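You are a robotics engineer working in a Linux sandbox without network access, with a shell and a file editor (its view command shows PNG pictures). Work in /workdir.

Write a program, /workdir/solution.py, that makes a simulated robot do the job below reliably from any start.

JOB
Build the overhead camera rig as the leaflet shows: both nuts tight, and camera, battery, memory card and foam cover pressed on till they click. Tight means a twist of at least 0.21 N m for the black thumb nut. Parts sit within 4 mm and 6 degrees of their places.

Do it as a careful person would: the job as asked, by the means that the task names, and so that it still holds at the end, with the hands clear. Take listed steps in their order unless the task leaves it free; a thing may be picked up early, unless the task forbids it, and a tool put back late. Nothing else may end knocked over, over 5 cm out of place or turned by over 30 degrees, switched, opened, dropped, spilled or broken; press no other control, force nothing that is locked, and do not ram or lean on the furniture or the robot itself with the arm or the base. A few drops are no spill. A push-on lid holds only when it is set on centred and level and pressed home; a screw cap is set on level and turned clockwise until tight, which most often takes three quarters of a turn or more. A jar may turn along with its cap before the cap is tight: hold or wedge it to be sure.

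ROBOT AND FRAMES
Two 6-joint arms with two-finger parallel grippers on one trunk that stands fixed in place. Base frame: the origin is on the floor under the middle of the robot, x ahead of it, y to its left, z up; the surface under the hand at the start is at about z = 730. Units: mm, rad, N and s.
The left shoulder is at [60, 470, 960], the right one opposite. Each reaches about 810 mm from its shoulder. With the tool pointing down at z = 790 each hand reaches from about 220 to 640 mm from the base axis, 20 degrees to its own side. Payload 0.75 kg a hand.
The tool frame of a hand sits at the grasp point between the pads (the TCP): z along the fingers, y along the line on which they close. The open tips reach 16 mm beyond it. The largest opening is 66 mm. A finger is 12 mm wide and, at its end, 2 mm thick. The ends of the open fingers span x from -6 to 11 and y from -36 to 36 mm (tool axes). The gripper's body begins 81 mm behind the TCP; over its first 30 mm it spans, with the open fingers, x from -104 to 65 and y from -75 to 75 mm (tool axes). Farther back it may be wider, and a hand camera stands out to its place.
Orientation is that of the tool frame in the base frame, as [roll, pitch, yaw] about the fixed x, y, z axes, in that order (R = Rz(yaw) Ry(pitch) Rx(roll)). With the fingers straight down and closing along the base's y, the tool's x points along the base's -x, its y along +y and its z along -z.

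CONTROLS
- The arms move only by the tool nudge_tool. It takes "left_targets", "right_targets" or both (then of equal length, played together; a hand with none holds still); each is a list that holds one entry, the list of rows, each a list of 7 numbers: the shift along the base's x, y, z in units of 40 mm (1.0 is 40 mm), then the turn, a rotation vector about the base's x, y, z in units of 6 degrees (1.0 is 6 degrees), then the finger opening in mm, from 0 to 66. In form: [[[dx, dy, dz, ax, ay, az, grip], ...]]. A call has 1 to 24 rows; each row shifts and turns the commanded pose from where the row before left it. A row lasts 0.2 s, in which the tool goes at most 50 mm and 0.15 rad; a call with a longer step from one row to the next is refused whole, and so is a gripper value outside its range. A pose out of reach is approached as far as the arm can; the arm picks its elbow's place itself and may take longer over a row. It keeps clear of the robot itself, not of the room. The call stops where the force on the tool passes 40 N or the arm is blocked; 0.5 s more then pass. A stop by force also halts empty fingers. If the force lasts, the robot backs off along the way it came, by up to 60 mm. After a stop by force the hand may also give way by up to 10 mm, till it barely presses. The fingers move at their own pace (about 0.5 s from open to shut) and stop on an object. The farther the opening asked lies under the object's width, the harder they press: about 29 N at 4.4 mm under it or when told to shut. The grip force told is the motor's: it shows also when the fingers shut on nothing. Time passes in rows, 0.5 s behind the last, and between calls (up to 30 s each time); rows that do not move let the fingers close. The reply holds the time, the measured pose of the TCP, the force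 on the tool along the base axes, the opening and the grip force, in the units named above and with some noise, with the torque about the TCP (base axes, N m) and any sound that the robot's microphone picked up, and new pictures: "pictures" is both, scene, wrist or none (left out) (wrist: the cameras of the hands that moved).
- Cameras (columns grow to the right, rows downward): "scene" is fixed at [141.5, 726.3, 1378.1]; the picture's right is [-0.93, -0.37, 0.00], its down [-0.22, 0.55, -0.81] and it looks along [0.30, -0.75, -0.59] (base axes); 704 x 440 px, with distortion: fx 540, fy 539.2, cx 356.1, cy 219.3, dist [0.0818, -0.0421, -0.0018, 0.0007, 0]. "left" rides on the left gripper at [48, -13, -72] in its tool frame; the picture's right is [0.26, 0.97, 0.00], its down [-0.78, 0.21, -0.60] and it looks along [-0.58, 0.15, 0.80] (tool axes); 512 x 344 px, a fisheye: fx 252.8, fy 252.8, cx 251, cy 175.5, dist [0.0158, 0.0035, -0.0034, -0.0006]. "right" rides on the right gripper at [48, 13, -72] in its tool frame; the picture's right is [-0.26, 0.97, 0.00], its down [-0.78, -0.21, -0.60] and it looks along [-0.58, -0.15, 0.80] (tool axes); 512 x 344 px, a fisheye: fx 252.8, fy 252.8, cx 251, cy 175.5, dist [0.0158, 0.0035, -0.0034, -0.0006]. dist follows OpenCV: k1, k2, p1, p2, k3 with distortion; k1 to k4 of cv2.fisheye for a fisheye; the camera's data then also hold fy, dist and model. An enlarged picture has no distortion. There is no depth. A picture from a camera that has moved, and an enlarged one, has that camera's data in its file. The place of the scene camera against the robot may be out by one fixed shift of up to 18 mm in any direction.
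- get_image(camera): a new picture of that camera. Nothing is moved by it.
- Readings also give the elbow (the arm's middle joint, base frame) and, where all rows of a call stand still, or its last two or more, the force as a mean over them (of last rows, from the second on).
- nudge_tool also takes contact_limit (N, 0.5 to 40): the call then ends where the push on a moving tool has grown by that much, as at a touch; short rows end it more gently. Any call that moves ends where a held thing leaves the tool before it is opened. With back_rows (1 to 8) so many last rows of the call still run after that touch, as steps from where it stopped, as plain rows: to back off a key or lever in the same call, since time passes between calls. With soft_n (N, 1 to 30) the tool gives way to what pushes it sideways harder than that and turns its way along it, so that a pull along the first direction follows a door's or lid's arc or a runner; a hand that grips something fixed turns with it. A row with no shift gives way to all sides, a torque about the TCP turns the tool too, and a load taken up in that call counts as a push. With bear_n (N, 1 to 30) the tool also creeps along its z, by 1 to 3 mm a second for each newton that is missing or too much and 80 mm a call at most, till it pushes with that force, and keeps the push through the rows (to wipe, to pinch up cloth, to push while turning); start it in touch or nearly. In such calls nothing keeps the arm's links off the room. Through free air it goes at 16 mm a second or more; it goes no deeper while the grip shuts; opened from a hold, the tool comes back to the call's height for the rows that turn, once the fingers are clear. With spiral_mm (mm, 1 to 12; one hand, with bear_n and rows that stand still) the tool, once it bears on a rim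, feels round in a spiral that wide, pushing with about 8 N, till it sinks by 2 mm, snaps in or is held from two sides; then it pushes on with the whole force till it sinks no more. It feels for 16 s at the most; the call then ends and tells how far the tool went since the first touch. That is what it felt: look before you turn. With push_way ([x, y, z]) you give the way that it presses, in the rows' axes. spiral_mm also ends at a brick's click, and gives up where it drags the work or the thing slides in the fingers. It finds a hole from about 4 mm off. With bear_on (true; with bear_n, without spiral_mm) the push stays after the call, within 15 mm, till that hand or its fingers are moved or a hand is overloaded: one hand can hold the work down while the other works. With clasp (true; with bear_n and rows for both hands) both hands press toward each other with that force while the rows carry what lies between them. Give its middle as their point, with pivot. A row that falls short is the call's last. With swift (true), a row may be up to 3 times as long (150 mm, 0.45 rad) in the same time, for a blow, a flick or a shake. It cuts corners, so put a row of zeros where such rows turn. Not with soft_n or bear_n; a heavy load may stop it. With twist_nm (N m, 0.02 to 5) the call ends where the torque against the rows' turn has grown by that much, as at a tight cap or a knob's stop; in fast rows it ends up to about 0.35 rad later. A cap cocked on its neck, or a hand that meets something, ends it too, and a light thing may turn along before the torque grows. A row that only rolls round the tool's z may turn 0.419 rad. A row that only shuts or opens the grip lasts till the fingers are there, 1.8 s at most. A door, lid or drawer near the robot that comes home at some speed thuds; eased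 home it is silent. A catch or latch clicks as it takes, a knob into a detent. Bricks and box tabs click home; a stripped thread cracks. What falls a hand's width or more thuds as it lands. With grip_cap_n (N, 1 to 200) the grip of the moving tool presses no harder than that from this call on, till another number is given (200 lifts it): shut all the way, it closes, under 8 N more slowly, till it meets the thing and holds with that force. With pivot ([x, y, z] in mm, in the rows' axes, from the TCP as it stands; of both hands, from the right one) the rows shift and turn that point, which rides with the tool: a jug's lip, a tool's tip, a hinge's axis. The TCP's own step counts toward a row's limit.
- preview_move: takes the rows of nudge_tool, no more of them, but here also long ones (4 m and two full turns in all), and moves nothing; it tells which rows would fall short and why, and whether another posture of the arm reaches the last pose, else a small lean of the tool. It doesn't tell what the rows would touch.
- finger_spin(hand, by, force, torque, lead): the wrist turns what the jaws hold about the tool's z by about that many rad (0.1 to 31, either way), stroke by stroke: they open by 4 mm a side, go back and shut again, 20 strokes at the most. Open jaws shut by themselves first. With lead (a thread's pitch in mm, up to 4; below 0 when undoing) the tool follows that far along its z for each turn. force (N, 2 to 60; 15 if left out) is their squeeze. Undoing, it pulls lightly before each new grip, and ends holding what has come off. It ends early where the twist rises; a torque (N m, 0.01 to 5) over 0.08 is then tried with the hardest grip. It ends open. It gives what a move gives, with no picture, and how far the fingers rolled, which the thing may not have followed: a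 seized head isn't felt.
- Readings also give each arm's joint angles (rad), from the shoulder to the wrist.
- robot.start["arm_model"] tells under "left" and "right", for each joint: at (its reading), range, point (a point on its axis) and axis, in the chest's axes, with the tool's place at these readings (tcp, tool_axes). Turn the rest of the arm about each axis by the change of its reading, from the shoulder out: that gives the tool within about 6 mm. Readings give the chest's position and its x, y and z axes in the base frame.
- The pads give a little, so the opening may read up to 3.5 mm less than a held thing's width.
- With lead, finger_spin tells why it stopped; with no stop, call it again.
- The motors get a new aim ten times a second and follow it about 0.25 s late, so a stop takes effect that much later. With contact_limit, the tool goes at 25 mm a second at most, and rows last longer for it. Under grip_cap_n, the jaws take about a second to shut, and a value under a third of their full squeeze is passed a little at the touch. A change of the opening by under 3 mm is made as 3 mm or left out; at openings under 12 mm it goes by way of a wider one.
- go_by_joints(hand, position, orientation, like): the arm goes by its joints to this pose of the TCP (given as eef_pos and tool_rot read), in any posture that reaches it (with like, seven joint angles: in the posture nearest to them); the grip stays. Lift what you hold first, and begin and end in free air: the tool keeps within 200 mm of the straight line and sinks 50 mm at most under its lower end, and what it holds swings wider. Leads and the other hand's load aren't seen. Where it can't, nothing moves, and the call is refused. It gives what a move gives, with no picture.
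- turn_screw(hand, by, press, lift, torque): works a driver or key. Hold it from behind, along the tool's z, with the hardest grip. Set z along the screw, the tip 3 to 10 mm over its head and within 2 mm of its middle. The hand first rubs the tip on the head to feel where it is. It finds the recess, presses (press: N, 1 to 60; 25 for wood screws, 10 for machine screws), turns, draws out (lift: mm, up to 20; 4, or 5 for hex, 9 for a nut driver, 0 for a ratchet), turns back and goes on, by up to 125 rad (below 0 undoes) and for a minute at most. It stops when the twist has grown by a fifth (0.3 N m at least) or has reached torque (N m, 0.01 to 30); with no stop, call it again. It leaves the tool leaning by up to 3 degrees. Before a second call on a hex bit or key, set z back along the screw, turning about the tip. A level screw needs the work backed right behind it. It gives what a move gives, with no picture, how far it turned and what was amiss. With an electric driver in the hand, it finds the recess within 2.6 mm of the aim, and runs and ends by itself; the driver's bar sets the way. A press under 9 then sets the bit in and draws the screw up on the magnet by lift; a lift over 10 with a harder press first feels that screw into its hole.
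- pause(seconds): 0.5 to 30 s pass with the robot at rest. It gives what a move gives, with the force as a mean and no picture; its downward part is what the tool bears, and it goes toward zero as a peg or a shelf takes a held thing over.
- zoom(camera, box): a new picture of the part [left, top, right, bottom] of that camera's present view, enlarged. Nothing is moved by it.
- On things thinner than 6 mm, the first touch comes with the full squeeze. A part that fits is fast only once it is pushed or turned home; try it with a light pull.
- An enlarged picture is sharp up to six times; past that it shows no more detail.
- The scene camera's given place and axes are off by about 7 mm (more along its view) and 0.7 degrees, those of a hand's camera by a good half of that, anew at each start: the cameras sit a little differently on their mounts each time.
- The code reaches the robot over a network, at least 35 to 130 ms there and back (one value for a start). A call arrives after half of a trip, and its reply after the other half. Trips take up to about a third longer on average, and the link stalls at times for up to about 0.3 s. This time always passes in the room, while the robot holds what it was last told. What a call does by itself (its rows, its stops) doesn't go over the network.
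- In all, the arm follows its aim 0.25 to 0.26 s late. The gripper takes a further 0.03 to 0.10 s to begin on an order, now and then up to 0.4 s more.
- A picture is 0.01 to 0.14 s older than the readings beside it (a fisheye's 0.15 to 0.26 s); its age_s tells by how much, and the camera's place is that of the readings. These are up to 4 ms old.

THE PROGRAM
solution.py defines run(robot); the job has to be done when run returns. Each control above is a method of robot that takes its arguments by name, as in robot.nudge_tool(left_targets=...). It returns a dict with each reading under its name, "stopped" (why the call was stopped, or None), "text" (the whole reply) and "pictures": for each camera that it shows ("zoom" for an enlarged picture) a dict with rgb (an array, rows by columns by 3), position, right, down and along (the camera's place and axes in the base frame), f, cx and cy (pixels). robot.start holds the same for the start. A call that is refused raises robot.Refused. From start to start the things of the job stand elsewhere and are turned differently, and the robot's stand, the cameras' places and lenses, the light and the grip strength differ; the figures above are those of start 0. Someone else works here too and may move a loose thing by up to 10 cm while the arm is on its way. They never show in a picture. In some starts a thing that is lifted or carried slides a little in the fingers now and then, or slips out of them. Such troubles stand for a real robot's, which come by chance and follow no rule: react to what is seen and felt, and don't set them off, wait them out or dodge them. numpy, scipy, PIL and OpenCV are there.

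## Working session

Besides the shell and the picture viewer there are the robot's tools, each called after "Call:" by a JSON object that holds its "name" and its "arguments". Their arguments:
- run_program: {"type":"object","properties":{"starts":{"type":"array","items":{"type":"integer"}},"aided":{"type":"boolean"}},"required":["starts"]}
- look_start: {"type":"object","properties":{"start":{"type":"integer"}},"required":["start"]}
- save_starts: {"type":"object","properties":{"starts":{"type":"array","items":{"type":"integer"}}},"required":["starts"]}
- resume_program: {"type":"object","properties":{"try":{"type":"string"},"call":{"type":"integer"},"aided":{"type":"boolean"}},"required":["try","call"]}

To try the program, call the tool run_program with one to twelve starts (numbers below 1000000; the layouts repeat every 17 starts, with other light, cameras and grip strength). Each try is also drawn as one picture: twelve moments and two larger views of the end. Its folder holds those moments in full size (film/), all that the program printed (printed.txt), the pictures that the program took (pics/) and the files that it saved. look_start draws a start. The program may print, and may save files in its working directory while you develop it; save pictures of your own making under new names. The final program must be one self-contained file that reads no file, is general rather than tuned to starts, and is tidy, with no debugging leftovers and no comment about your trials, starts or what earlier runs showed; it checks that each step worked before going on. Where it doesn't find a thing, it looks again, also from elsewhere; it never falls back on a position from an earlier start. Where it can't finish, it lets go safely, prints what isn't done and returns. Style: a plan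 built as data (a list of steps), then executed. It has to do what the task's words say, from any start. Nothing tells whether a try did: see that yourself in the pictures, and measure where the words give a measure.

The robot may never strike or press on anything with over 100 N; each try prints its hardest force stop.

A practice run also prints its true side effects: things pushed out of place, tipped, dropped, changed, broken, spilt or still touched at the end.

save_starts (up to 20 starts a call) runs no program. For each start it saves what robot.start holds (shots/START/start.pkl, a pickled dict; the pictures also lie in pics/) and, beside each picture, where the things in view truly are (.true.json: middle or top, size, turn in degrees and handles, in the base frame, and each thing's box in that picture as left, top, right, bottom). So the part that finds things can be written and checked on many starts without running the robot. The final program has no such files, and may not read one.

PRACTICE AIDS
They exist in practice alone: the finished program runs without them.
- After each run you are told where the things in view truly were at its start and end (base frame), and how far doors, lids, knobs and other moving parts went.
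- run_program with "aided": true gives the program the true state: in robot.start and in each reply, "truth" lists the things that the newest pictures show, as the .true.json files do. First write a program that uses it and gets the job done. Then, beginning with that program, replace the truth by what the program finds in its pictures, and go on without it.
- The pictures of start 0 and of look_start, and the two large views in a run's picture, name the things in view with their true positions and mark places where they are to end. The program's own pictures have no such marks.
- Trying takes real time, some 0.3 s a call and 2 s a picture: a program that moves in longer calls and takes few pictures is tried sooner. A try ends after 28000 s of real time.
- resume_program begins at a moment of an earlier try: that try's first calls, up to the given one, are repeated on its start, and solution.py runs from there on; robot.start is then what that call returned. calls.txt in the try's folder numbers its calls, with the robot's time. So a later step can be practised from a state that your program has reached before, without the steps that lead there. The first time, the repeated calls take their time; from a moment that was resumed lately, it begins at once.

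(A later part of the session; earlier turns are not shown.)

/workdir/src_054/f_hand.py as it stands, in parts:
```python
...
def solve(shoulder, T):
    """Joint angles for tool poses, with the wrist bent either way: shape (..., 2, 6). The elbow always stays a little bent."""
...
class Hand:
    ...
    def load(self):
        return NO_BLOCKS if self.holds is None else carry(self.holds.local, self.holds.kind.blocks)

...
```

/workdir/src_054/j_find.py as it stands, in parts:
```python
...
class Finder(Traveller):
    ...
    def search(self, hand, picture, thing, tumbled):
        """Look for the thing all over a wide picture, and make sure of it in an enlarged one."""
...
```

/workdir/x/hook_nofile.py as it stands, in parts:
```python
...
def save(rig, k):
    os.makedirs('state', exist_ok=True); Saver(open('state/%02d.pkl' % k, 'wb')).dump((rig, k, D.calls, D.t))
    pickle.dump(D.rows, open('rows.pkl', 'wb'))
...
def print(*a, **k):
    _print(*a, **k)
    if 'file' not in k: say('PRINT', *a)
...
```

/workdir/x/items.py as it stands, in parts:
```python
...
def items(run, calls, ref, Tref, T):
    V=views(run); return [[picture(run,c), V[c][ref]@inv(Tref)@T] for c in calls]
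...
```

```bash
cd /workdir; cat runs/054_start169/printed.txt | cut -c1-200; cut -c1-220 runs/054_start169/calls.txt | head -100; ls runs/054_start169 runs/054_start169/pics runs/054_start169/film
```

```text
trouble: stopped in row 9 (right hand): the force on the tool passed its limit at 43 N (the readings are from after the stop); the commanded pose is now the measured one
trouble: stopped in row 4 (right hand): the force on the tool passed its limit at 64 N (the readings are from after the stop); the commanded pose is now the measured one
trouble: stopped in row 4 (right hand): the force on the tool passed its limit at 47 N (the readings are from after the stop); the commanded pose is now the measured one
trouble: stopped in row 3 (right hand): the force on the tool passed its limit at 49 N (the readings are from after the stop); the commanded pose is now the measured one
trouble: stopped in row 3 (right hand): the force on the tool passed its limit at 48 N (the readings are from after the stop); the commanded pose is now the measured one
trouble: stopped in row 3 (right hand): the force on the tool passed its limit at 50 N (the readings are from after the stop); the commanded pose is now the measured one
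trouble: stopped in row 4 (right hand): the force on the tool passed its limit at 50 N (the readings are from after the stop); the commanded pose is now the measured one
trouble: stopped in row 5 (right hand): the force on the tool passed its limit at 40 N (the readings are from after the stop); the commanded pose is now the measured one
trouble: stopped in row 3 (right hand): the force on the tool passed its limit at 50 N (the readings are from after the stop); the commanded pose is now the measured one
trouble: stopped in row 3 (right hand): the force on the tool passed its limit at 48 N (the readings are from after the stop); the commanded pose is now the measured one
trouble: stopped in row 3 (right hand): the force on the tool passed its limit at 48 N (the readings are from after the stop); the commanded pose is now the measured one
trouble: stopped in row 3 (right hand): the force on the tool passed its limit at 55 N (the readings are from after the stop); the commanded pose is now the measured one
Stopped: the trouble does not end. Not done: left post, right post, left sleeve, right sleeve, left light panel, right light panel, left diffuser, right diffuser, bridge, left nut, tightening of the l
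trouble: stopped in row 4 (right hand): the force on the tool passed its limit at 40 N (the readings are from after the stop); the commanded pose is now the measured one
trouble: stopped in row 4 (right hand): the force on the tool passed its limit at 40 N (the readings are from after the stop); the commanded pose is now the measured one
trouble: stopped in row 3 (right hand): the force on the tool passed its limit at 40 N (the readings are from after the stop); the commanded pose is now the measured one
1 1.4 s nudge_tool
2 1.4 s zoom
3 2.9 s nudge_tool
4 2.9 s zoom
5 3.8 s go_by_joints
6 5.6 s nudge_tool
7 5.6 s zoom
8 7.1 s zoom
9 7.8 s zoom
10 8.8 s go_by_joints
11 11.2 s nudge_tool
12 12.0 s go_by_joints
13 13.3 s nudge_tool
14 13.4 s zoom
15 14.8 s nudge_tool
16 14.8 s zoom
17 16.5 s nudge_tool
18 16.6 s zoom
19 18.0 s nudge_tool
20 18.8 s go_by_joints
21 20.5 s nudge_tool
22 20.6 s zoom
23 22.4 s nudge_tool
24 22.4 s zoom
25 23.7 s nudge_tool
26 24.6 s go_by_joints
27 25.7 s nudge_tool
28 25.8 s zoom
29 27.2 s nudge_tool
30 27.2 s zoom
31 28.4 s nudge_tool
32 29.2 s go_by_joints
33 30.4 s nudge_tool
34 30.5 s zoom
35 31.9 s nudge_tool
36 31.9 s zoom
37 33.1 s nudge_tool
38 34.0 s go_by_joints
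39 35.1 s nudge_tool
40 35.2 s zoom
41 36.6 s nudge_tool
42 36.6 s zoom
43 38.0 s nudge_tool
44 38.8 s go_by_joints
45 39.9 s nudge_tool
46 40.0 s zoom
47 41.4 s nudge_tool
48 41.4 s zoom
49 42.8 s nudge_tool
50 43.7 s go_by_joints
51 44.8 s nudge_tool
52 44.9 s zoom
53 46.3 s nudge_tool
54 46.4 s zoom
55 48.0 s nudge_tool
56 48.8 s go_by_joints
57 49.9 s nudge_tool
58 50.0 s zoom
59 51.4 s nudge_tool
60 51.5 s zoom
61 52.5 s nudge_tool
62 53.3 s go_by_joints
63 54.5 s nudge_tool
64 54.5 s zoom
65 55.9 s nudge_tool
66 56.0 s zoom
67 57.1 s nudge_tool
68 57.9 s go_by_joints
69 59.0 s nudge_tool
70 59.1 s zoom
71 60.5 s nudge_tool
72 60.5 s zoom
73 61.7 s nudge_tool
74 62.5 s go_by_joints
75 63.7 s nudge_tool
76 63.7 s zoom
77 65.1 s nudge_tool
78 65.2 s zoom
79 66.4 s nudge_tool
80 67.2 s go_by_joints
81 70.1 s nudge_tool
82 71.4 s nudge_tool
83 72.2 s go_by_joints
84 73.5 s nudge_tool
85 74.2 s go_by_joints
86 75.2 s nudge_tool
87 76.0 s go_by_joints
88 78.4 s nudge_tool
runs/054_start169:
calls.txt
film
film.png
pics
printed.txt
solution.py

runs/054_start169/film:
00_0s.png
01_6s.png
02_16s.png
03_22s.png
04_28s.png
05_34s.png
06_46s.png
07_51s.png
08_57s.png
09_63s.png
10_75s.png
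11_78s.png

runs/054_start169/pics:
000_left.json
000_left.png
000_right.json
000_right.png
000_scene.json
000_scene.png
002_zoom.json
002_zoom.png
004_zoom.json
004_zoom.png
008_zoom.json
008_zoom.png
009_zoom.json
009_zoom.png
010_zoom.json
010_zoom.png
016_zoom.json
016_zoom.png
018_zoom.json
018_zoom.png
021_zoom.json
021_zoom.png
025_zoom.json
025_zoom.png
028_zoom.json
028_zoom.png
032_zoom.json
032_zoom.png
034_zoom.json
034_zoom.png
039_zoom.json
039_zoom.png
041_zoom.json
041_zoom.png
046_zoom.json
046_zoom.png
048_zoom.json
048_zoom.png
053_zoom.json
053_zoom.png
055_zoom.json
055_zoom.png
059_zoom.json
059_zoom.png
062_zoom.json
062_zoom.png
066_zoom.json
066_zoom.png
069_zoom.json
069_zoom.png
073_zoom.json
073_zoom.png
075_zoom.json
075_zoom.png
080_zoom.json
080_zoom.png
082_zoom.json
082_zoom.png
087_zoom.json
087_zoom.png
089_zoom.json
089_zoom.png
```

View /workdir/runs/054_start169/film.png

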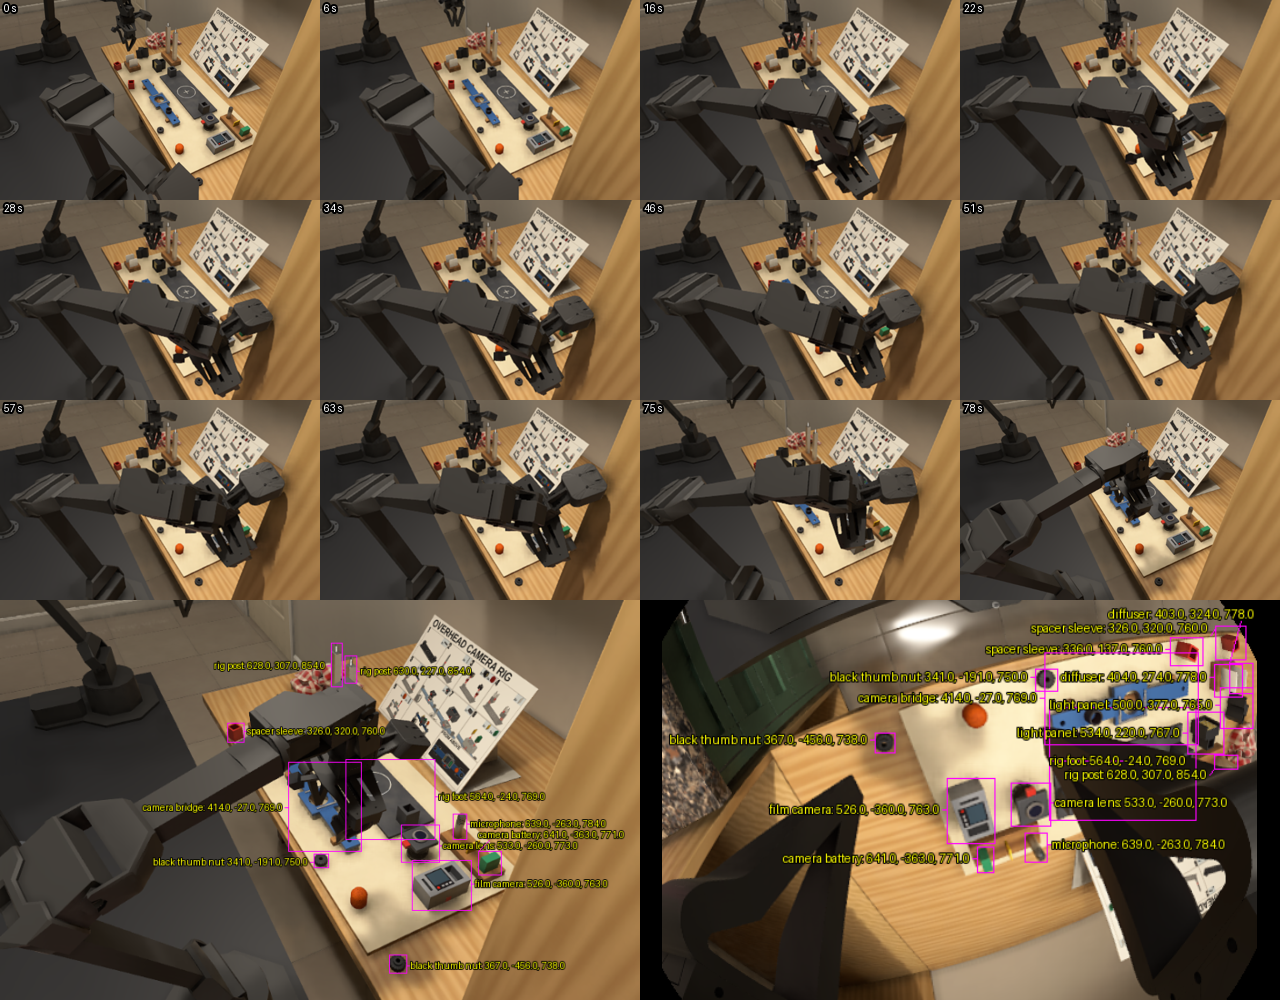

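```bash
cd /workdir; cat > x/t_169.py <<'EOF'
import json,glob,numpy as np
for f in sorted(glob.glob('runs/054_start169/pics/*.json'))[:16]:
    j=json.load(open(f)); print(f.split('/')[-1], {k:(np.round(v,2).tolist() if isinstance(v,list) else v) for k,v in j.items() if k in ('position','along','right','camera','f')})
EOF
./py x/t_169.py; cat runs/054_start169/pics/010_zoom.json; cat src/h_look.py; sed -n 1,140p src/f_hand.py
```

```text
000_left.json {'position': [283.6, 108.6, 1072.7], 'right': [-0.26, 0.97, 0.01], 'along': [0.57, 0.16, -0.81], 'f': 252.8}
000_right.json {'position': [128.7, -692.0, 1056.6], 'right': [0.25, 0.97, 0.02], 'along': [0.57, -0.13, -0.81], 'f': 252.8}
000_scene.json {'position': [29.6, -829.1, 1601.2], 'right': [0.9, -0.45, 0.0], 'along': [0.32, 0.65, -0.69], 'f': 558.9}
002_zoom.json {'position': [283.7, 108.4, 1072.7], 'right': [-0.26, 0.97, 0.01], 'along': [0.57, 0.16, -0.81], 'f': 333.5}
004_zoom.json {'position': [128.3, -692.1, 1056.8], 'right': [0.25, 0.97, 0.02], 'along': [0.57, -0.14, -0.81], 'f': 327.7}
008_zoom.json {'position': [334.4, 127.9, 1170.4], 'right': [-0.28, 0.89, -0.36], 'along': [0.48, -0.2, -0.85], 'f': 261.8}
009_zoom.json {'position': [334.3, 127.9, 1170.7], 'right': [-0.28, 0.89, -0.37], 'along': [0.48, -0.2, -0.85], 'f': 490.0}
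010_zoom.json {'position': [334.3, 128.0, 1170.9], 'right': [-0.28, 0.89, -0.37], 'along': [0.48, -0.2, -0.85], 'f': 580.5}
016_zoom.json {'position': [334.7, 128.4, 1171.5], 'right': [-0.29, 0.88, -0.37], 'along': [0.48, -0.2, -0.85], 'f': 344.2}
018_zoom.json {'position': [159.2, -606.5, 1198.9], 'right': [0.3, 0.94, -0.14], 'along': [0.66, -0.31, -0.68], 'f': 321.7}
021_zoom.json {'position': [390.8, 77.3, 1075.7], 'right': [-0.29, 0.9, -0.33], 'along': [0.47, -0.17, -0.87], 'f': 261.8}
025_zoom.json {'position': [390.3, 76.9, 1075.6], 'right': [-0.29, 0.9, -0.33], 'along': [0.47, -0.17, -0.87], 'f': 340.3}
028_zoom.json {'position': [167.5, -592.6, 1193.6], 'right': [0.39, 0.92, -0.1], 'along': [0.68, -0.36, -0.64], 'f': 323.1}
032_zoom.json {'position': [390.6, 77.2, 1075.4], 'right': [-0.29, 0.9, -0.33], 'along': [0.47, -0.17, -0.87], 'f': 340.3}
034_zoom.json {'position': [173.1, -591.2, 1191.9], 'right': [0.4, 0.92, -0.03], 'along': [0.71, -0.33, -0.62], 'f': 323.1}
039_zoom.json {'position': [390.5, 77.1, 1075.3], 'right': [-0.29, 0.9, -0.33], 'along': [0.47, -0.17, -0.87], 'f': 340.3}
{"position": [334.3, 128.0, 1170.9], "right": [-0.2848, 0.8859, -0.3661], "down": [0.8292, 0.4193, 0.3697], "along": [0.481, -0.1982, -0.854], "f": 580.5, "cx": 289.9, "cy": 265.8, "age_s": 0.22}

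# ---------------------------------------------------------------- looking

GOOD_FIT, TWIN_MARGIN = 0.45, 0.06
TABLE_Z, BOARD_Z = 730.0, 742.0


def is_low(blocks):
    return blocks[..., 2].max(-1) < BOARD_Z + 33


class Watcher(Robot):
    """Takes pictures with the hands' cameras and fits the things' shapes to them."""

    def add(self, name, kind):
        self.things.append(Thing(self.belief, name, kind))
        return self.things[-1]

    def snap(self, hand, points=None, margin=12):
        """An enlarged picture that holds the given points of the base frame; without points, the widest one."""
        low, high = np.zeros(2), hand.view_size
        if points is not None:
            pixels = np.clip(hand.pixels(carry(inv(hand.camera.T), points)), low, high)
            low, high = pixels.min(0) - margin, pixels.max(0) + margin
        size = int(np.clip((high - low).max(), 70, hand.view_size[1] - 4))
        left, top = np.clip((low + high - size) / 2, 1, hand.view_size - size - 1).astype(int).tolist()
        view = self.robot.zoom(camera=hand.side, box=[left, top, left + size, top + size])['pictures']['zoom']
        hand.read_view(view)
        return Picture(view)

    def screen(self, picture, hand, sought, grounds=()):
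        """Tell the picture what may hide the things sought; of the grounds that they may lie on, only the tall parts do.
        Gives the blocks of all that but the board, which only hides what lies beside it."""
        others = [t for t in self.things if t.known and t not in sought]
        blocks = [t.blocks[~(is_low(t.blocks) & (t in grounds))] for t in others if t.kind is not BOARD]
        blocks += [carry(h.T, finger_blocks(h.opening, 1.2)) for h in self.hands] + [self.other(hand).blocks[8:]]
        slabs = [t.blocks[:1] - (0, 0, 3) for t in others if t.kind is BOARD]
        blocks = carry(inv(hand.camera.T), np.concatenate(slabs + blocks))
        picture.screens = blocks[:, BLOCK_FACES].reshape(-1, 3, 3)
        return blocks[len(slabs):]

    def accept(self, hand, thing, fit):
        """Take a fit into the belief, the less sharply the farther the belief may still have to move."""
        middle = fit.points.mean(0)
        size = 2.5 * np.sqrt(fit.points.var(0).sum())
        surprise = gap(inv(hand.camera.T) @ thing.T, fit.T)
        J = self.belief.jacobian(hand.camera, thing.centre) if isinstance(thing, Thing) else np.zeros((6, len(self.belief.P)))
        mm, rad = np.sqrt(np.diag(J @ self.belief.P @ J.T).reshape(2, 3).sum(1))
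        ray = np.r_[unit(middle), 0, 0, 0] * norm(middle) * 0.3 / size
        blur = np.outer(ray, ray) + spread_of(pose(fit.T[:3, 3]), 0.12 + 0.02 * norm(surprise[:3]) + 1.5 * mm * rad,
                                              np.degrees(0.2 / size + 0.03 * norm(surprise[3:]) + 1.5 * rad ** 2), middle)
        self.belief.update(thing, hand.camera, fit.T, fit.information, fit.pull, blur)

    def match(self, hand, picture, thing, mm=0.4):
        """Fit the thing near where it is believed to be, give or take so many mm more; None if too little of it would show."""
        self.screen(picture, hand, [thing])
        prior = inv(hand.camera.T) @ thing.T
        if not picture.shows(thing.shape, prior) or (thing is hand.holds and hand.blind):
            return None
        spread = self.belief.spread(thing, hand.camera)
        spread += spread_of(prior, mm, 0.3, carry(prior, thing.shape.centre))
        fit = picture.fit(thing.shape, prior, 2 * spread)
        off = gap(prior, fit.T)
        return Fit(prior) if len(fit.points) < 20 or off @ np.linalg.solve(spread, off) > 45 else fit

    def sight(self, hand, picture, thing, enough=GOOD_FIT):
        """True if the thing is seen near where it is believed to be, False if it is missing, None if it would not show."""
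        fit, enough = self.match(hand, picture, thing), enough - 0.06 * (thing.built and self.setbacks > 0)
        if fit is not None and fit.score > enough:
            self.accept(hand, thing, fit)
        return fit and bool(fit.score > enough)

    def tell_apart(self, hand, picture, thing):
        """Believe a loose thing to lie in a look-alike pose if that fits the picture clearly better."""
        believed, worth = thing.local, []
        for twin in (SAME, *thing.kind.twins) if len(thing.kind.twins) else ():
            thing.local = believed @ twin
            fit = self.match(hand, picture, thing, 2.5)
            score = fit.score + picture.mark_bonus(thing.kind, fit.T) - thing.kind.rarity(thing.T) if fit else 0
            worth.append((score + TWIN_MARGIN * (twin is SAME), thing.local))
        thing.local = max(worth, key=lambda entry: entry[0], default=(0, believed))[1]
        if thing.local[:3, :3].ravel() @ believed[:3, :3].ravel() < 2:
            thing.put(None, thing.local, 3, 2)

    def look(self, hand, things, points=None):
        """Take a picture of the things, or of the given points, and sight each of them in it."""
        if points is None:
            points = np.concatenate([thing.blocks.reshape(-1, 3) for thing in things])
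        picture = self.snap(hand, points)
        return [self.sight(hand, picture, thing) for thing in things]

    def check_mount(self, hand):
        """Find how the camera sits on the gripper from a picture of the fingers."""
        shape = finger_shape(hand.opening)
        picture = self.snap(hand, carry(hand.T, shape.corners), 25)
        fit = picture.fit(shape, inv(hand.camera.local), 2 * self.belief.spread(hand, hand.camera))
        if fit.score > GOOD_FIT:
            self.accept(hand, hand, fit)
        return fit.score > GOOD_FIT


# ---------------------------------------------------------------- the arms

UPPER_ARM, FOREARM, TOOL = np.array([59.55, 0, 300.0]), 300.0, 199.7
STRAIGHT = np.arctan2(UPPER_ARM[0], UPPER_ARM[2])
LEAST_BEND = 0.2
LOWEST = np.array([-3.0, -1.7, STRAIGHT + LEAST_BEND, -2.98, -1.7, -2.98])
HIGHEST = np.array([3.0, 1.15, 2.95, 2.98, 1.95, 2.98])
PLAY = np.array([2.5, 12.5, 7.0, 2.0, 2.5, 2.5]) / 1000
STIFFNESS = np.array([90, 320, 265, 50, 110, 10]) * 1000.0
SLACK = np.array([0.8, 1.2, 1.2, 2.0, 2.0, 2.0]) / 1000
STILL = np.array([0.4, 0.4, 0.6, 1.5, 1.2, 3.0]) / 1000
WIDEST = 66.0

# Sections of a finger (z, x from, x to, inner and outer y beyond half the opening) and the gripper's body.
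FINGER = ((-77, -20, 20, 7, 27), (-54, -28, 27, 7, 27), (-32, -19.5, 18.5, 4.5, 24.5), (-8, -10.5, 13.5, 2.2, 13.2),
          (16, -2, 9.5, -0.1, 1.9))
GRIPPER = [span(-22, 22, -79, 79, -106, -75), span(-38, 34, -60, 60, -108, -92), span(-40, 20, -35, 35, -142, -104),
           span(-108, -38, -30, 30, -145, -97), span(-34, 34, -34, 34, -230, -140)]
UPPER_BLOCKS = np.array([span(-45, 95, -55, 55, 90, 345)])
FORE_BLOCKS = np.array([span(-42, 42, -45, 45, -30, 310)])


def finger_rings(sections, opening, side):
    rings = np.array([[(x1, opening / 2 + outer, z), (x0, opening / 2 + outer, z), (x0, opening / 2 + inner, z),
                       (x1, opening / 2 + inner, z)] for z, x0, x1, inner, outer in sections])
    return rings if side > 0 else (rings * (1, -1, 1))[:, ::-1]


def finger_blocks(opening, thicker=0.0):
    sections = np.array(FINGER) + thicker * np.array([0, -1, 1, -0.5, 1])
    sections[-1, 0] += thicker
    return np.array([np.r_[a, b] for side in SIDES
                     for rings in [finger_rings(sections, opening, side)] for a, b in zip(rings, rings[1:])])


def finger_shape(opening):
    """The outline of the fingers' ends."""
    sections = ((-25, -15.9, 16.27, 4.2, 20.4), (16, -1.34, 8.69, -0.1, 1.62))
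    return Shape(*[list(rings) + [np.tile(rings[-1].mean(0), (4, 1))]
                   for rings in (finger_rings(sections, opening, side) for side in SIDES)], spacing=0.5)


def joint_frames(shoulder, q):
    """The frames of the six joints and of the tool, for one set of angles or for many."""
    a = np.moveaxis(np.degrees(q), -1, 0)
    steps = (pose(shoulder) @ turn('z', a[0]), turn('y', a[1]), pose(UPPER_ARM) @ turn('y', a[2]),
             shift(z=FOREARM) @ turn('z', a[3]), turn('y', a[4]), turn('z', a[5]), shift(z=TOOL))
    return list(itertools.accumulate(steps, np.matmul))


def joint_effect(frames, point):
    """How a point that rides on the tool shifts and turns with each joint."""
    axes = np.array([T[:3, i] for T, i in zip(frames, (2, 1, 1, 2, 1, 2))])
    return np.r_[np.cross(axes, point - np.array([T[:3, 3] for T in frames[:6]])).T, axes.T]


def camera_pose(view):
    return pose(view['position'], Rotation.from_matrix(np.array([view['right'], view['down'], view['along']]).T).as_matrix())


def wrapped(angles):
    return (angles + np.pi) % (2 * np.pi) - np.pi


def solve(shoulder, T):
    """Joint angles for tool poses, with the wrist bent either way: shape (..., 2, 6). The elbow always stays a little bent."""
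    wrist = T[..., :3, 3] - TOOL * T[..., :3, 2] - shoulder
    upper = norm(UPPER_ARM)
    cosine = ((wrist ** 2).sum(-1) - upper ** 2 - FOREARM ** 2) / (2 * upper * FOREARM)
    bend = np.arccos(np.clip(cosine, -1, np.cos(LEAST_BEND)))
    waist = np.arctan2(wrist[..., 1], wrist[..., 0])
    lift = (np.arctan2(np.hypot(wrist[..., 0], wrist[..., 1]), wrist[..., 2])
            - np.arctan2(FOREARM * np.sin(bend), upper + FOREARM * np.cos(bend)))
    M = turn('y', -np.degrees(lift + bend)) @ turn('z', -np.degrees(waist)) @ T
    q = np.stack([waist, lift - STRAIGHT, bend + STRAIGHT, np.arctan2(M[..., 1, 2], M[..., 0, 2]),
                  np.arccos(np.clip(M[..., 2, 2], -1, 1)), np.arctan2(M[..., 2, 1], -M[..., 2, 0])], -1)
    return np.stack([q, wrapped(q * (1, 1, 1, 1, -1, 1) + (0, 0, 0, np.pi, 0, np.pi))], -2)


def nearest(both, q):
    """Of the two solutions the one nearer to q, continued past the half turn if that is nearer."""
    both = q + wrapped(both - q)
    second = np.abs(both[..., 1, :] - q).sum(-1) < np.abs(both[..., 0, :] - q).sum(-1)
    return np.where(second[..., None], both[..., 1, :], both[..., 0, :])


def strain(q):
    """How awkward each posture is: infinite where it is out of reach or too near a singular one."""
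    bend, wrist = np.maximum(q[..., 2] - STRAIGHT, 0.01), np.maximum(np.abs(q[..., 4]), 0.01)
    room = np.minimum(q - LOWEST, HIGHEST - q)
    cost = 0.45 * (0.5 / bend) ** 3 + 0.5 * (0.35 / wrist) ** 2 + 0.5 * np.exp(-np.abs(room) / 0.12).sum(-1)
    return np.where((bend > 0.27) & (wrist > 0.18) & (room > 0).all(-1), cost + 0.05 * np.abs(q[..., 3]), np.inf)


def singular(q):
    """Whether the wrist or the elbow is so nearly straight that the arm may stall or fold the wrong way."""
    return abs(q[4]) < 0.15 or q[2] < STRAIGHT + 0.8 * LEAST_BEND


def apart(a, b):
    """Roughly how far, in mm, the arm moves between two postures."""
    return norm((a - b) * (500, 500, 400, 160, 220, 110), -1)


class Hand:
    """An arm. Joint angles are those that the motors read; the true ones differ by estimated offsets."""

    parent = None

    def __init__(self, belief, side, start):
        self.belief, self.side, self.sign = belief, side, 1 if side == 'left' else -1
        self.shoulder = np.array([60.0, 470 * self.sign, 960])
        self.senses = np.array([-self.sign, 1, 1, -self.sign, 1, -self.sign])
        self.slot = belief.add(self, 15)
        self.errors, self.bearings = np.zeros(15), 0
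        belief.P[self.slot, self.slot] = np.diag(np.r_[[0.035] * 6, SLACK, [2.5] * 3] ** 2)
        self.q = None
        self.read(start)
        self.aim, self.grip = self.pose_read, WIDEST
        self.way, self.bias, self.adrift = np.zeros(6), np.zeros(6), True
        self.holds, self.hold, self.blind, self.way_out = None, None, False, []
        view = start['pictures'][side]
        self.optics = view['f'], np.array([view['cx'], view['cy']]), np.array(view['dist'])
        self.view_size = np.array(view['rgb'].shape[1::-1])
        self.mount = inv(self.pose_read) @ camera_pose(view)
        self.camera = Frame(belief, self, self.mount)
        self.camera.doubt(3.5, 0.4)
        self.body = np.array(GRIPPER + [block(25, 30, -97, -71, 53, -13 * self.sign)])

    def read(self, reply):
        self.pose_read = pose(reply[self.side + '_eef_pos'],
                              Rotation.from_euler('xyz', reply[self.side + '_tool_rot']).as_matrix())
        self.opening, self.squeeze = reply[self.side + '_gripper_width'], reply[self.side + '_grip_force']
        self.force = np.array(reply.get(self.side + '_mean force', reply[self.side + '_ft_force']))
        self.moment = np.array(reply[self.side + '_moment'])
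        told = np.delete(reply[self.side + '_joint angles'], 2) * self.senses
        q = nearest(solve(self.shoulder, self.pose_read), told)
        q = q if np.abs(q - told).max() < 0.01 else told
```

```bash
cd /workdir; ./py - <<'EOF'
from PIL import Image
import glob
fs=['runs/054_start169/pics/000_scene.png','runs/054_start169/film/02_16s.png','runs/054_start169/pics/000_right.png']+sorted(glob.glob('runs/049_start152/pics/000_scene.png'))
ims=[Image.open(f).convert('RGB').resize((704,440)) for f in fs]
W=Image.new('RGB',(1408,880))
for i,im in enumerate(ims): W.paste(im,(704*(i%2),440*(i//2)))
W.save('v/c169.png')
EOF
```

```text
(no output)
```

View /workdir/v/c169.png

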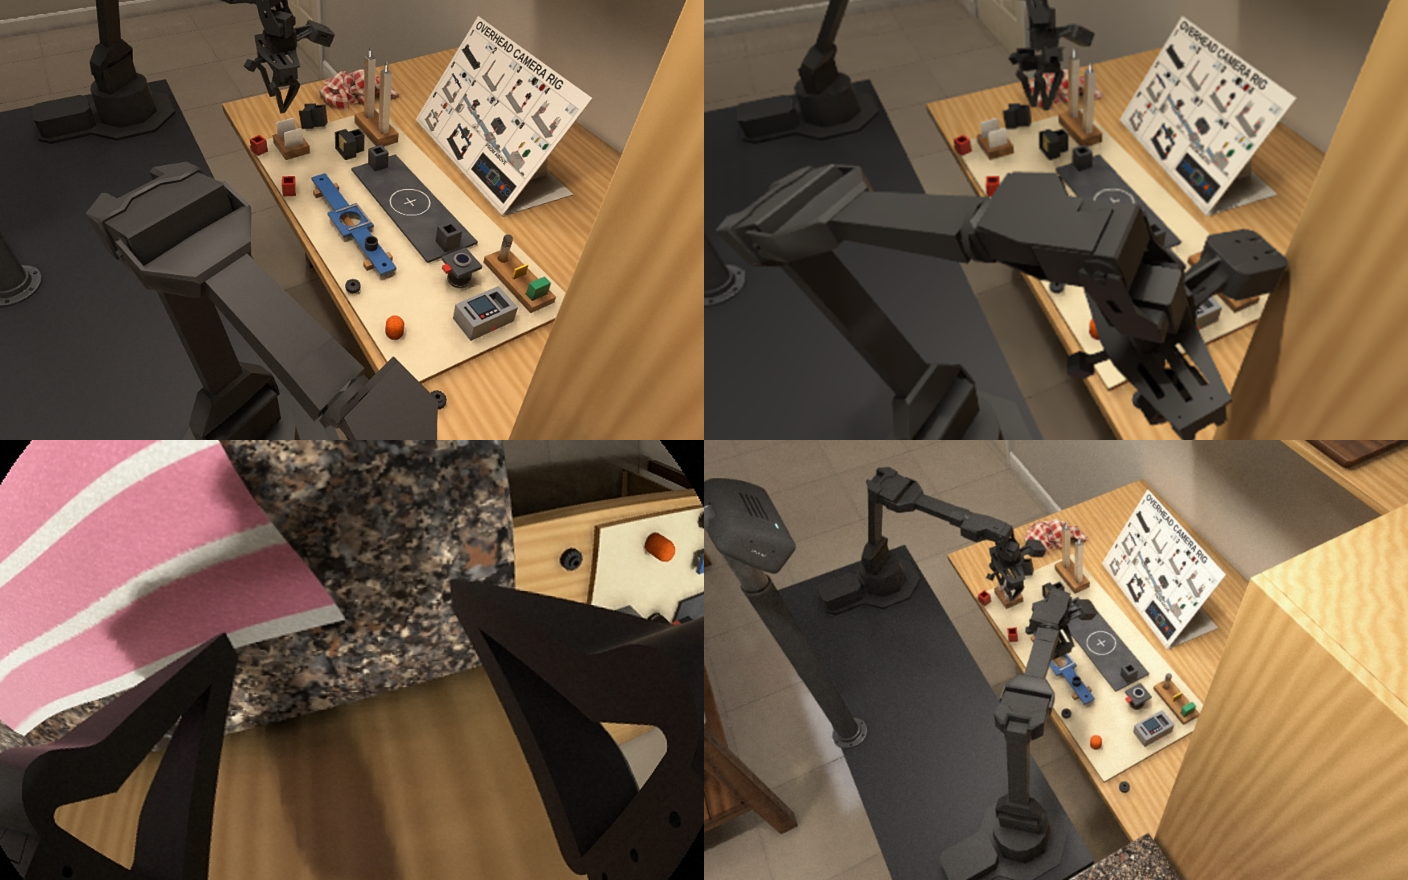

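```bash
cd /workdir; cat > x/t_st.py <<'EOF'
import json,glob,numpy as np,re
seen={}
for f in sorted(glob.glob('runs/*/pics/000_right.json')+glob.glob('shots/*/pics/*right.json')):
    if 'true' in f: continue
    m=re.search(r'start(\d+)|shots/(\d+)',f); s=int(m.group(1) or m.group(2))
    if s in seen and not f.startswith('shots'): continue
    try: l=json.load(open(f.replace('right','left')))['position']
    except Exception: continue
    seen[s]=(json.load(open(f))['position'],l,f)
print(len(seen))
for s,(r,l,f) in sorted(seen.items()):
    if r[1]<-330 or l[1]>330 or r[0]<200 or l[0]<200: print(s,s%17,np.round(r),np.round(l),f[:24])
EOF
./py x/t_st.py; ls shots | wc -l; ls shots/0; sed -n 140,262p src/f_hand.py
```

```text
87
104 2 [ 196. -649. 1052.] [ 273.  134. 1077.] runs/044_start104/pics/0
121 2 [ 197. -650. 1154.] [ 226.   77. 1140.] runs/046_start121/pics/0
169 16 [ 129. -692. 1057.] [ 284.  109. 1073.] runs/054_start169/pics/0
17
pics
start.pkl
        q = q if np.abs(q - told).max() < 0.01 else told
        if self.q is not None:
            self.loosen(np.exp(-np.abs(q - self.q).max() / 0.7))
        self.q = q

    def read_view(self, view):
        """A picture's data tell where the arm has settled."""
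        self.pose_read = camera_pose(view) @ inv(self.mount)
        q = nearest(solve(self.shoulder, self.pose_read), self.q)
        self.q = q if np.abs(q - self.q).max() < 0.03 else self.q

    def loosen(self, keep):
        """The part of the offsets that goes with the posture fades as the arm moves."""
        slack, P = np.arange(6, 12) + self.slot.start, self.belief.P
        self.errors[6:12] *= keep
        P[slack] *= keep
        P[:, slack] *= keep
        P[slack, slack] += (1 - keep ** 2) * SLACK ** 2

    def correct(self, step):
        self.errors = self.errors + step

    def frames(self, q):
        return joint_frames(self.shoulder + self.errors[12:], q + self.errors[:6] + self.errors[6:12])

    def angles(self, T):
        """Both sets of joint readings for true tool poses."""
        return solve(self.shoulder + self.errors[12:], T) - self.errors[:6] - self.errors[6:12]

    @property
    def T(self):
        return self.frames(self.q)[-1]

    def unease(self, q):
        """A cost for postures in which the tool truly lies so far from where it is read that the arm may count as blocked."""
        return (norm((self.frames(q)[-1] - joint_frames(self.shoulder, q)[-1])[..., :3, 3], -1) / 52) ** 12

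    def effect(self, point):
        J = joint_effect(self.frames(self.q), point)
        return np.c_[J, J, np.eye(6, 3)]

    def blocks_at(self, qs, opening, load=NO_BLOCKS):
        """The arm's blocks, and those of a load given in the tool's frame, at many joint readings."""
        frames = self.frames(np.reshape(qs, (-1, 6)))
        tool = np.concatenate([finger_blocks(opening), self.body, load])
        return np.concatenate([spread_blocks(frames[6], tool), spread_blocks(frames[1], UPPER_BLOCKS),
                               spread_blocks(frames[2], FORE_BLOCKS)], 1)

    @property
    def load(self):
        return NO_BLOCKS if self.holds is None else carry(self.holds.local, self.holds.kind.blocks)

    @property
    def gripping(self):
        return self.squeeze > 2.5 and self.opening > 0.3 * self.hold.width

    @property
    def blocks(self):
        return self.blocks_at(self.q, self.opening)[0]

    def pixels(self, points):
        """Where points of the camera's frame show in its fisheye picture."""
        f, middle, k = self.optics
        angle = np.arctan2(norm(points[..., :2], -1), points[..., 2])[..., None]
        return middle + f * angle * np.polyval(np.r_[k[::-1], 1], angle ** 2) * unit(points[..., :2])

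    def hides(self, kind, local, width):
        """Whether the fingers hide most of a part, held so, from the hand's own camera."""
        view = inv(self.camera.local)
        fingers = carry(view, finger_blocks(width, 1.2))[:, BLOCK_FACES].reshape(-1, 3, 3)
        return hidden(carry(view @ local, kind.shape.points[::9]), fingers).mean() > 0.62

    def sag(self, q):
        """How far the command has to lie from a joint's reading to bear the weight of the arm and of its load."""
        frames = joint_frames(self.shoulder, q)
        sag = joint_effect(frames, frames[-1][:3, 3])[2] * np.array([0, 36, 28, 20, 20, 0]) / 1e6
        if self.holds is not None:
            kind = self.holds.kind
            sag += kind.weight * joint_effect(frames, carry(frames[-1] @ self.holds.local, kind.shape.centre))[2] / STIFFNESS
        return sag

    def learn(self, before):
        """After a move through free air: take in the part of the joints' lag that neither weight nor friction explains."""
        lag = nearest(solve(self.shoulder, self.aim), self.q) - self.q - self.sag(self.q) - self.bias
        went = (self.q - before) * self.way > STILL
        self.bias = np.clip(self.bias + 0.35 * (lag - np.where(went, PLAY * self.way, np.clip(lag, -PLAY, PLAY))), -0.04, 0.04)

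    def command(self, q, push=None):
        """The pose to command so that the joints go to q in spite of sag and friction, and push with a force at a point."""
        angles = q + self.sag(q) + PLAY * self.way + self.bias
        if push is not None:
            angles += push[0] @ joint_effect(self.frames(q), push[1])[:3] / STIFFNESS
        return joint_frames(self.shoulder, angles)[-1]

    def commands(self, qs, start, push=None):
        """Poses to command, one a row, that lead the joints from start through qs."""
        aims = []
        for before, q in zip([start, *qs], qs):
            self.way = np.where(np.abs(q - before) > STILL, np.sign(q - before), 0)
            aims.append(self.command(q, push))
        return aims

    def line(self, goal, pace, start=None):
        """Joint readings, one a row, along the straight line to a true tool pose."""
        q = self.q if start is None else start
        T = self.frames(q)[-1]
        d = gap(T, goal)
        count = int(max(norm(d[:3]) / pace, norm(d[3:]) / 0.141)) + 1
        qs = []
        for k in range(1, count + 1):
            q = nearest(self.angles(moved(T, d * k / count)), q)
            qs.append(q)
        return qs

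    def sweep(self, start, goal, pace):
        """Joint readings, one a row, along the straight line in joint space."""
        tools = self.frames(np.linspace(start, goal, 6))[-1]
        steps = np.array([gap(a, b) for a, b in zip(tools, tools[1:])])
        count = int(max(5 * norm(steps[:, :3], 1).max() / pace, 5 * norm(steps[:, 3:], 1).max() / 0.135,
                        np.abs(goal - start).max() / 0.2)) + 1
        return list(np.linspace(start, goal, count + 1)[1:])
```

Call:
{"name": "save_starts", "arguments": {"starts": [169]}}

```text
shots/169: start.pkl, pics/000_scene.true.json, pics/000_right.true.json, pics/000_left.true.json
```

```bash
cd /workdir; cat > x/t_cup.py <<'EOF'
import json,glob,numpy as np,cv2,pickle
from PIL import Image
def ray(j,px):
    K=np.array([[j['f'],0,j['cx']],[0,j.get('fy',j['f']),j['cy']],[0,0,1]]); p=np.array([[px]],float)
    d=np.array(j.get('dist',[0,0,0,0,0]),float)
    u=(cv2.fisheye.undistortPoints(p,K,d) if len(d)==4 else cv2.undistortPoints(p,K,d))[0,0]
    return np.array(j['position']),np.array(j['right'])*u[0]+np.array(j['down'])*u[1]+np.array(j['along'])
def at(j,px,z):
    o,r=ray(j,px); return (o+r*(z-o[2])/r[2]).round()
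def meet(a,b):
    t=np.linalg.solve(np.c_[a[1][:2],-b[1][:2]],(b[0]-a[0])[:2]); return (a[0]+t[0]*a[1]).round(),(b[0]+t[1]*b[1]).round()
if __name__=='__main__':
    s=json.load(open('runs/054_start169/pics/000_scene.json')); r=json.load(open('runs/054_start169/pics/000_right.json'))
    s2=json.load(open('runs/049_start152/pics/000_scene.json'))
    for p in ((522,439),(600,230),(690,2)): print(meet(ray(s,p),ray(r,(512*512/704,(660-440)*344/440))))
    print('152 corner at counter', [at(s2,(1152-704,835-440),z) for z in (730,850,880,900,920)], s2['position'])
    print(meet(ray(s,(600,230)),ray(s2,(1200-704,710-440))))
    s=pickle.load(open('shots/169/start.pkl','rb')); print({k:v for k,v in s.items() if k.startswith('right')})
EOF
./py x/t_cup.py; for s in 044_start104 046_start121; do grep -c . runs/$s/printed.txt; head -5 runs/$s/printed.txt | cut -c1-200; done; grep -l "force on the tool" runs/04[469]*/printed.txt runs/05[34]*/printed.txt
./py - <<'EOF'
from PIL import Image, ImageDraw
W=Image.new('RGB',(5*352,4*220))
fs=['shots/%d/pics/000_scene.png'%k for k in range(17)]+['runs/044_start104/pics/000_scene.png','runs/046_start121/pics/000_scene.png','runs/046_start121/pics/000_right.png']
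for i,f in enumerate(fs):
    im=Image.open(f).convert('RGB').resize((352,220)); ImageDraw.Draw(im).text((3,3),f[:20],fill='yellow'); W.paste(im,(352*(i%5),220*(i//5)))
W.save('v/all.png')
EOF
```

```text
(array([ 1331.,   -46., -1111.]), array([1331.,  -46., -354.]))
(array([ 887., -285.,  743.]), array([ 887., -285.,  167.]))
(array([ 760., -353., 1284.]), array([ 760., -353.,  316.]))
152 corner at counter [array([ 361., -587.,  730.]), array([ 324., -614.,  850.]), array([ 315., -621.,  880.]), array([ 309., -626.,  900.]), array([ 302., -630.,  920.])] [-101.4, -925.7, 2222.9]
(array([  55., -813., 1576.]), array([  55., -813., 1931.]))
{'right_eef_pos': [176.6, -703.7, 984.5], 'right_tool_rot': [3.124, -0.007, -3.137], 'right_ft_force': [0.3, 0.7, 0.7], 'right_moment': [0.01, -0.01, -0.02], 'right_gripper_width': 65.9, 'right_grip_force': 0.1, 'right_joint angles': [-1.108, -0.276, 0.0, 2.119, 0.0, 1.318, -1.114], 'right_elbow': [48.9, -448.1, 1265.0]}
18
trouble: the left arm did not get where it was sent
trouble: the fingers do not get round the light panel
trouble: the light panel does not show in the fingers
trouble: the light panel has moved in the fingers
trouble: the light panel is not as it was thought to be
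3
trouble: the post has moved in the fingers
trouble: the right nut does not get tight
trouble: the lens is not where it was
runs/044_start110/printed.txt
runs/053_start159/printed.txt
runs/054_start169/printed.txt
```

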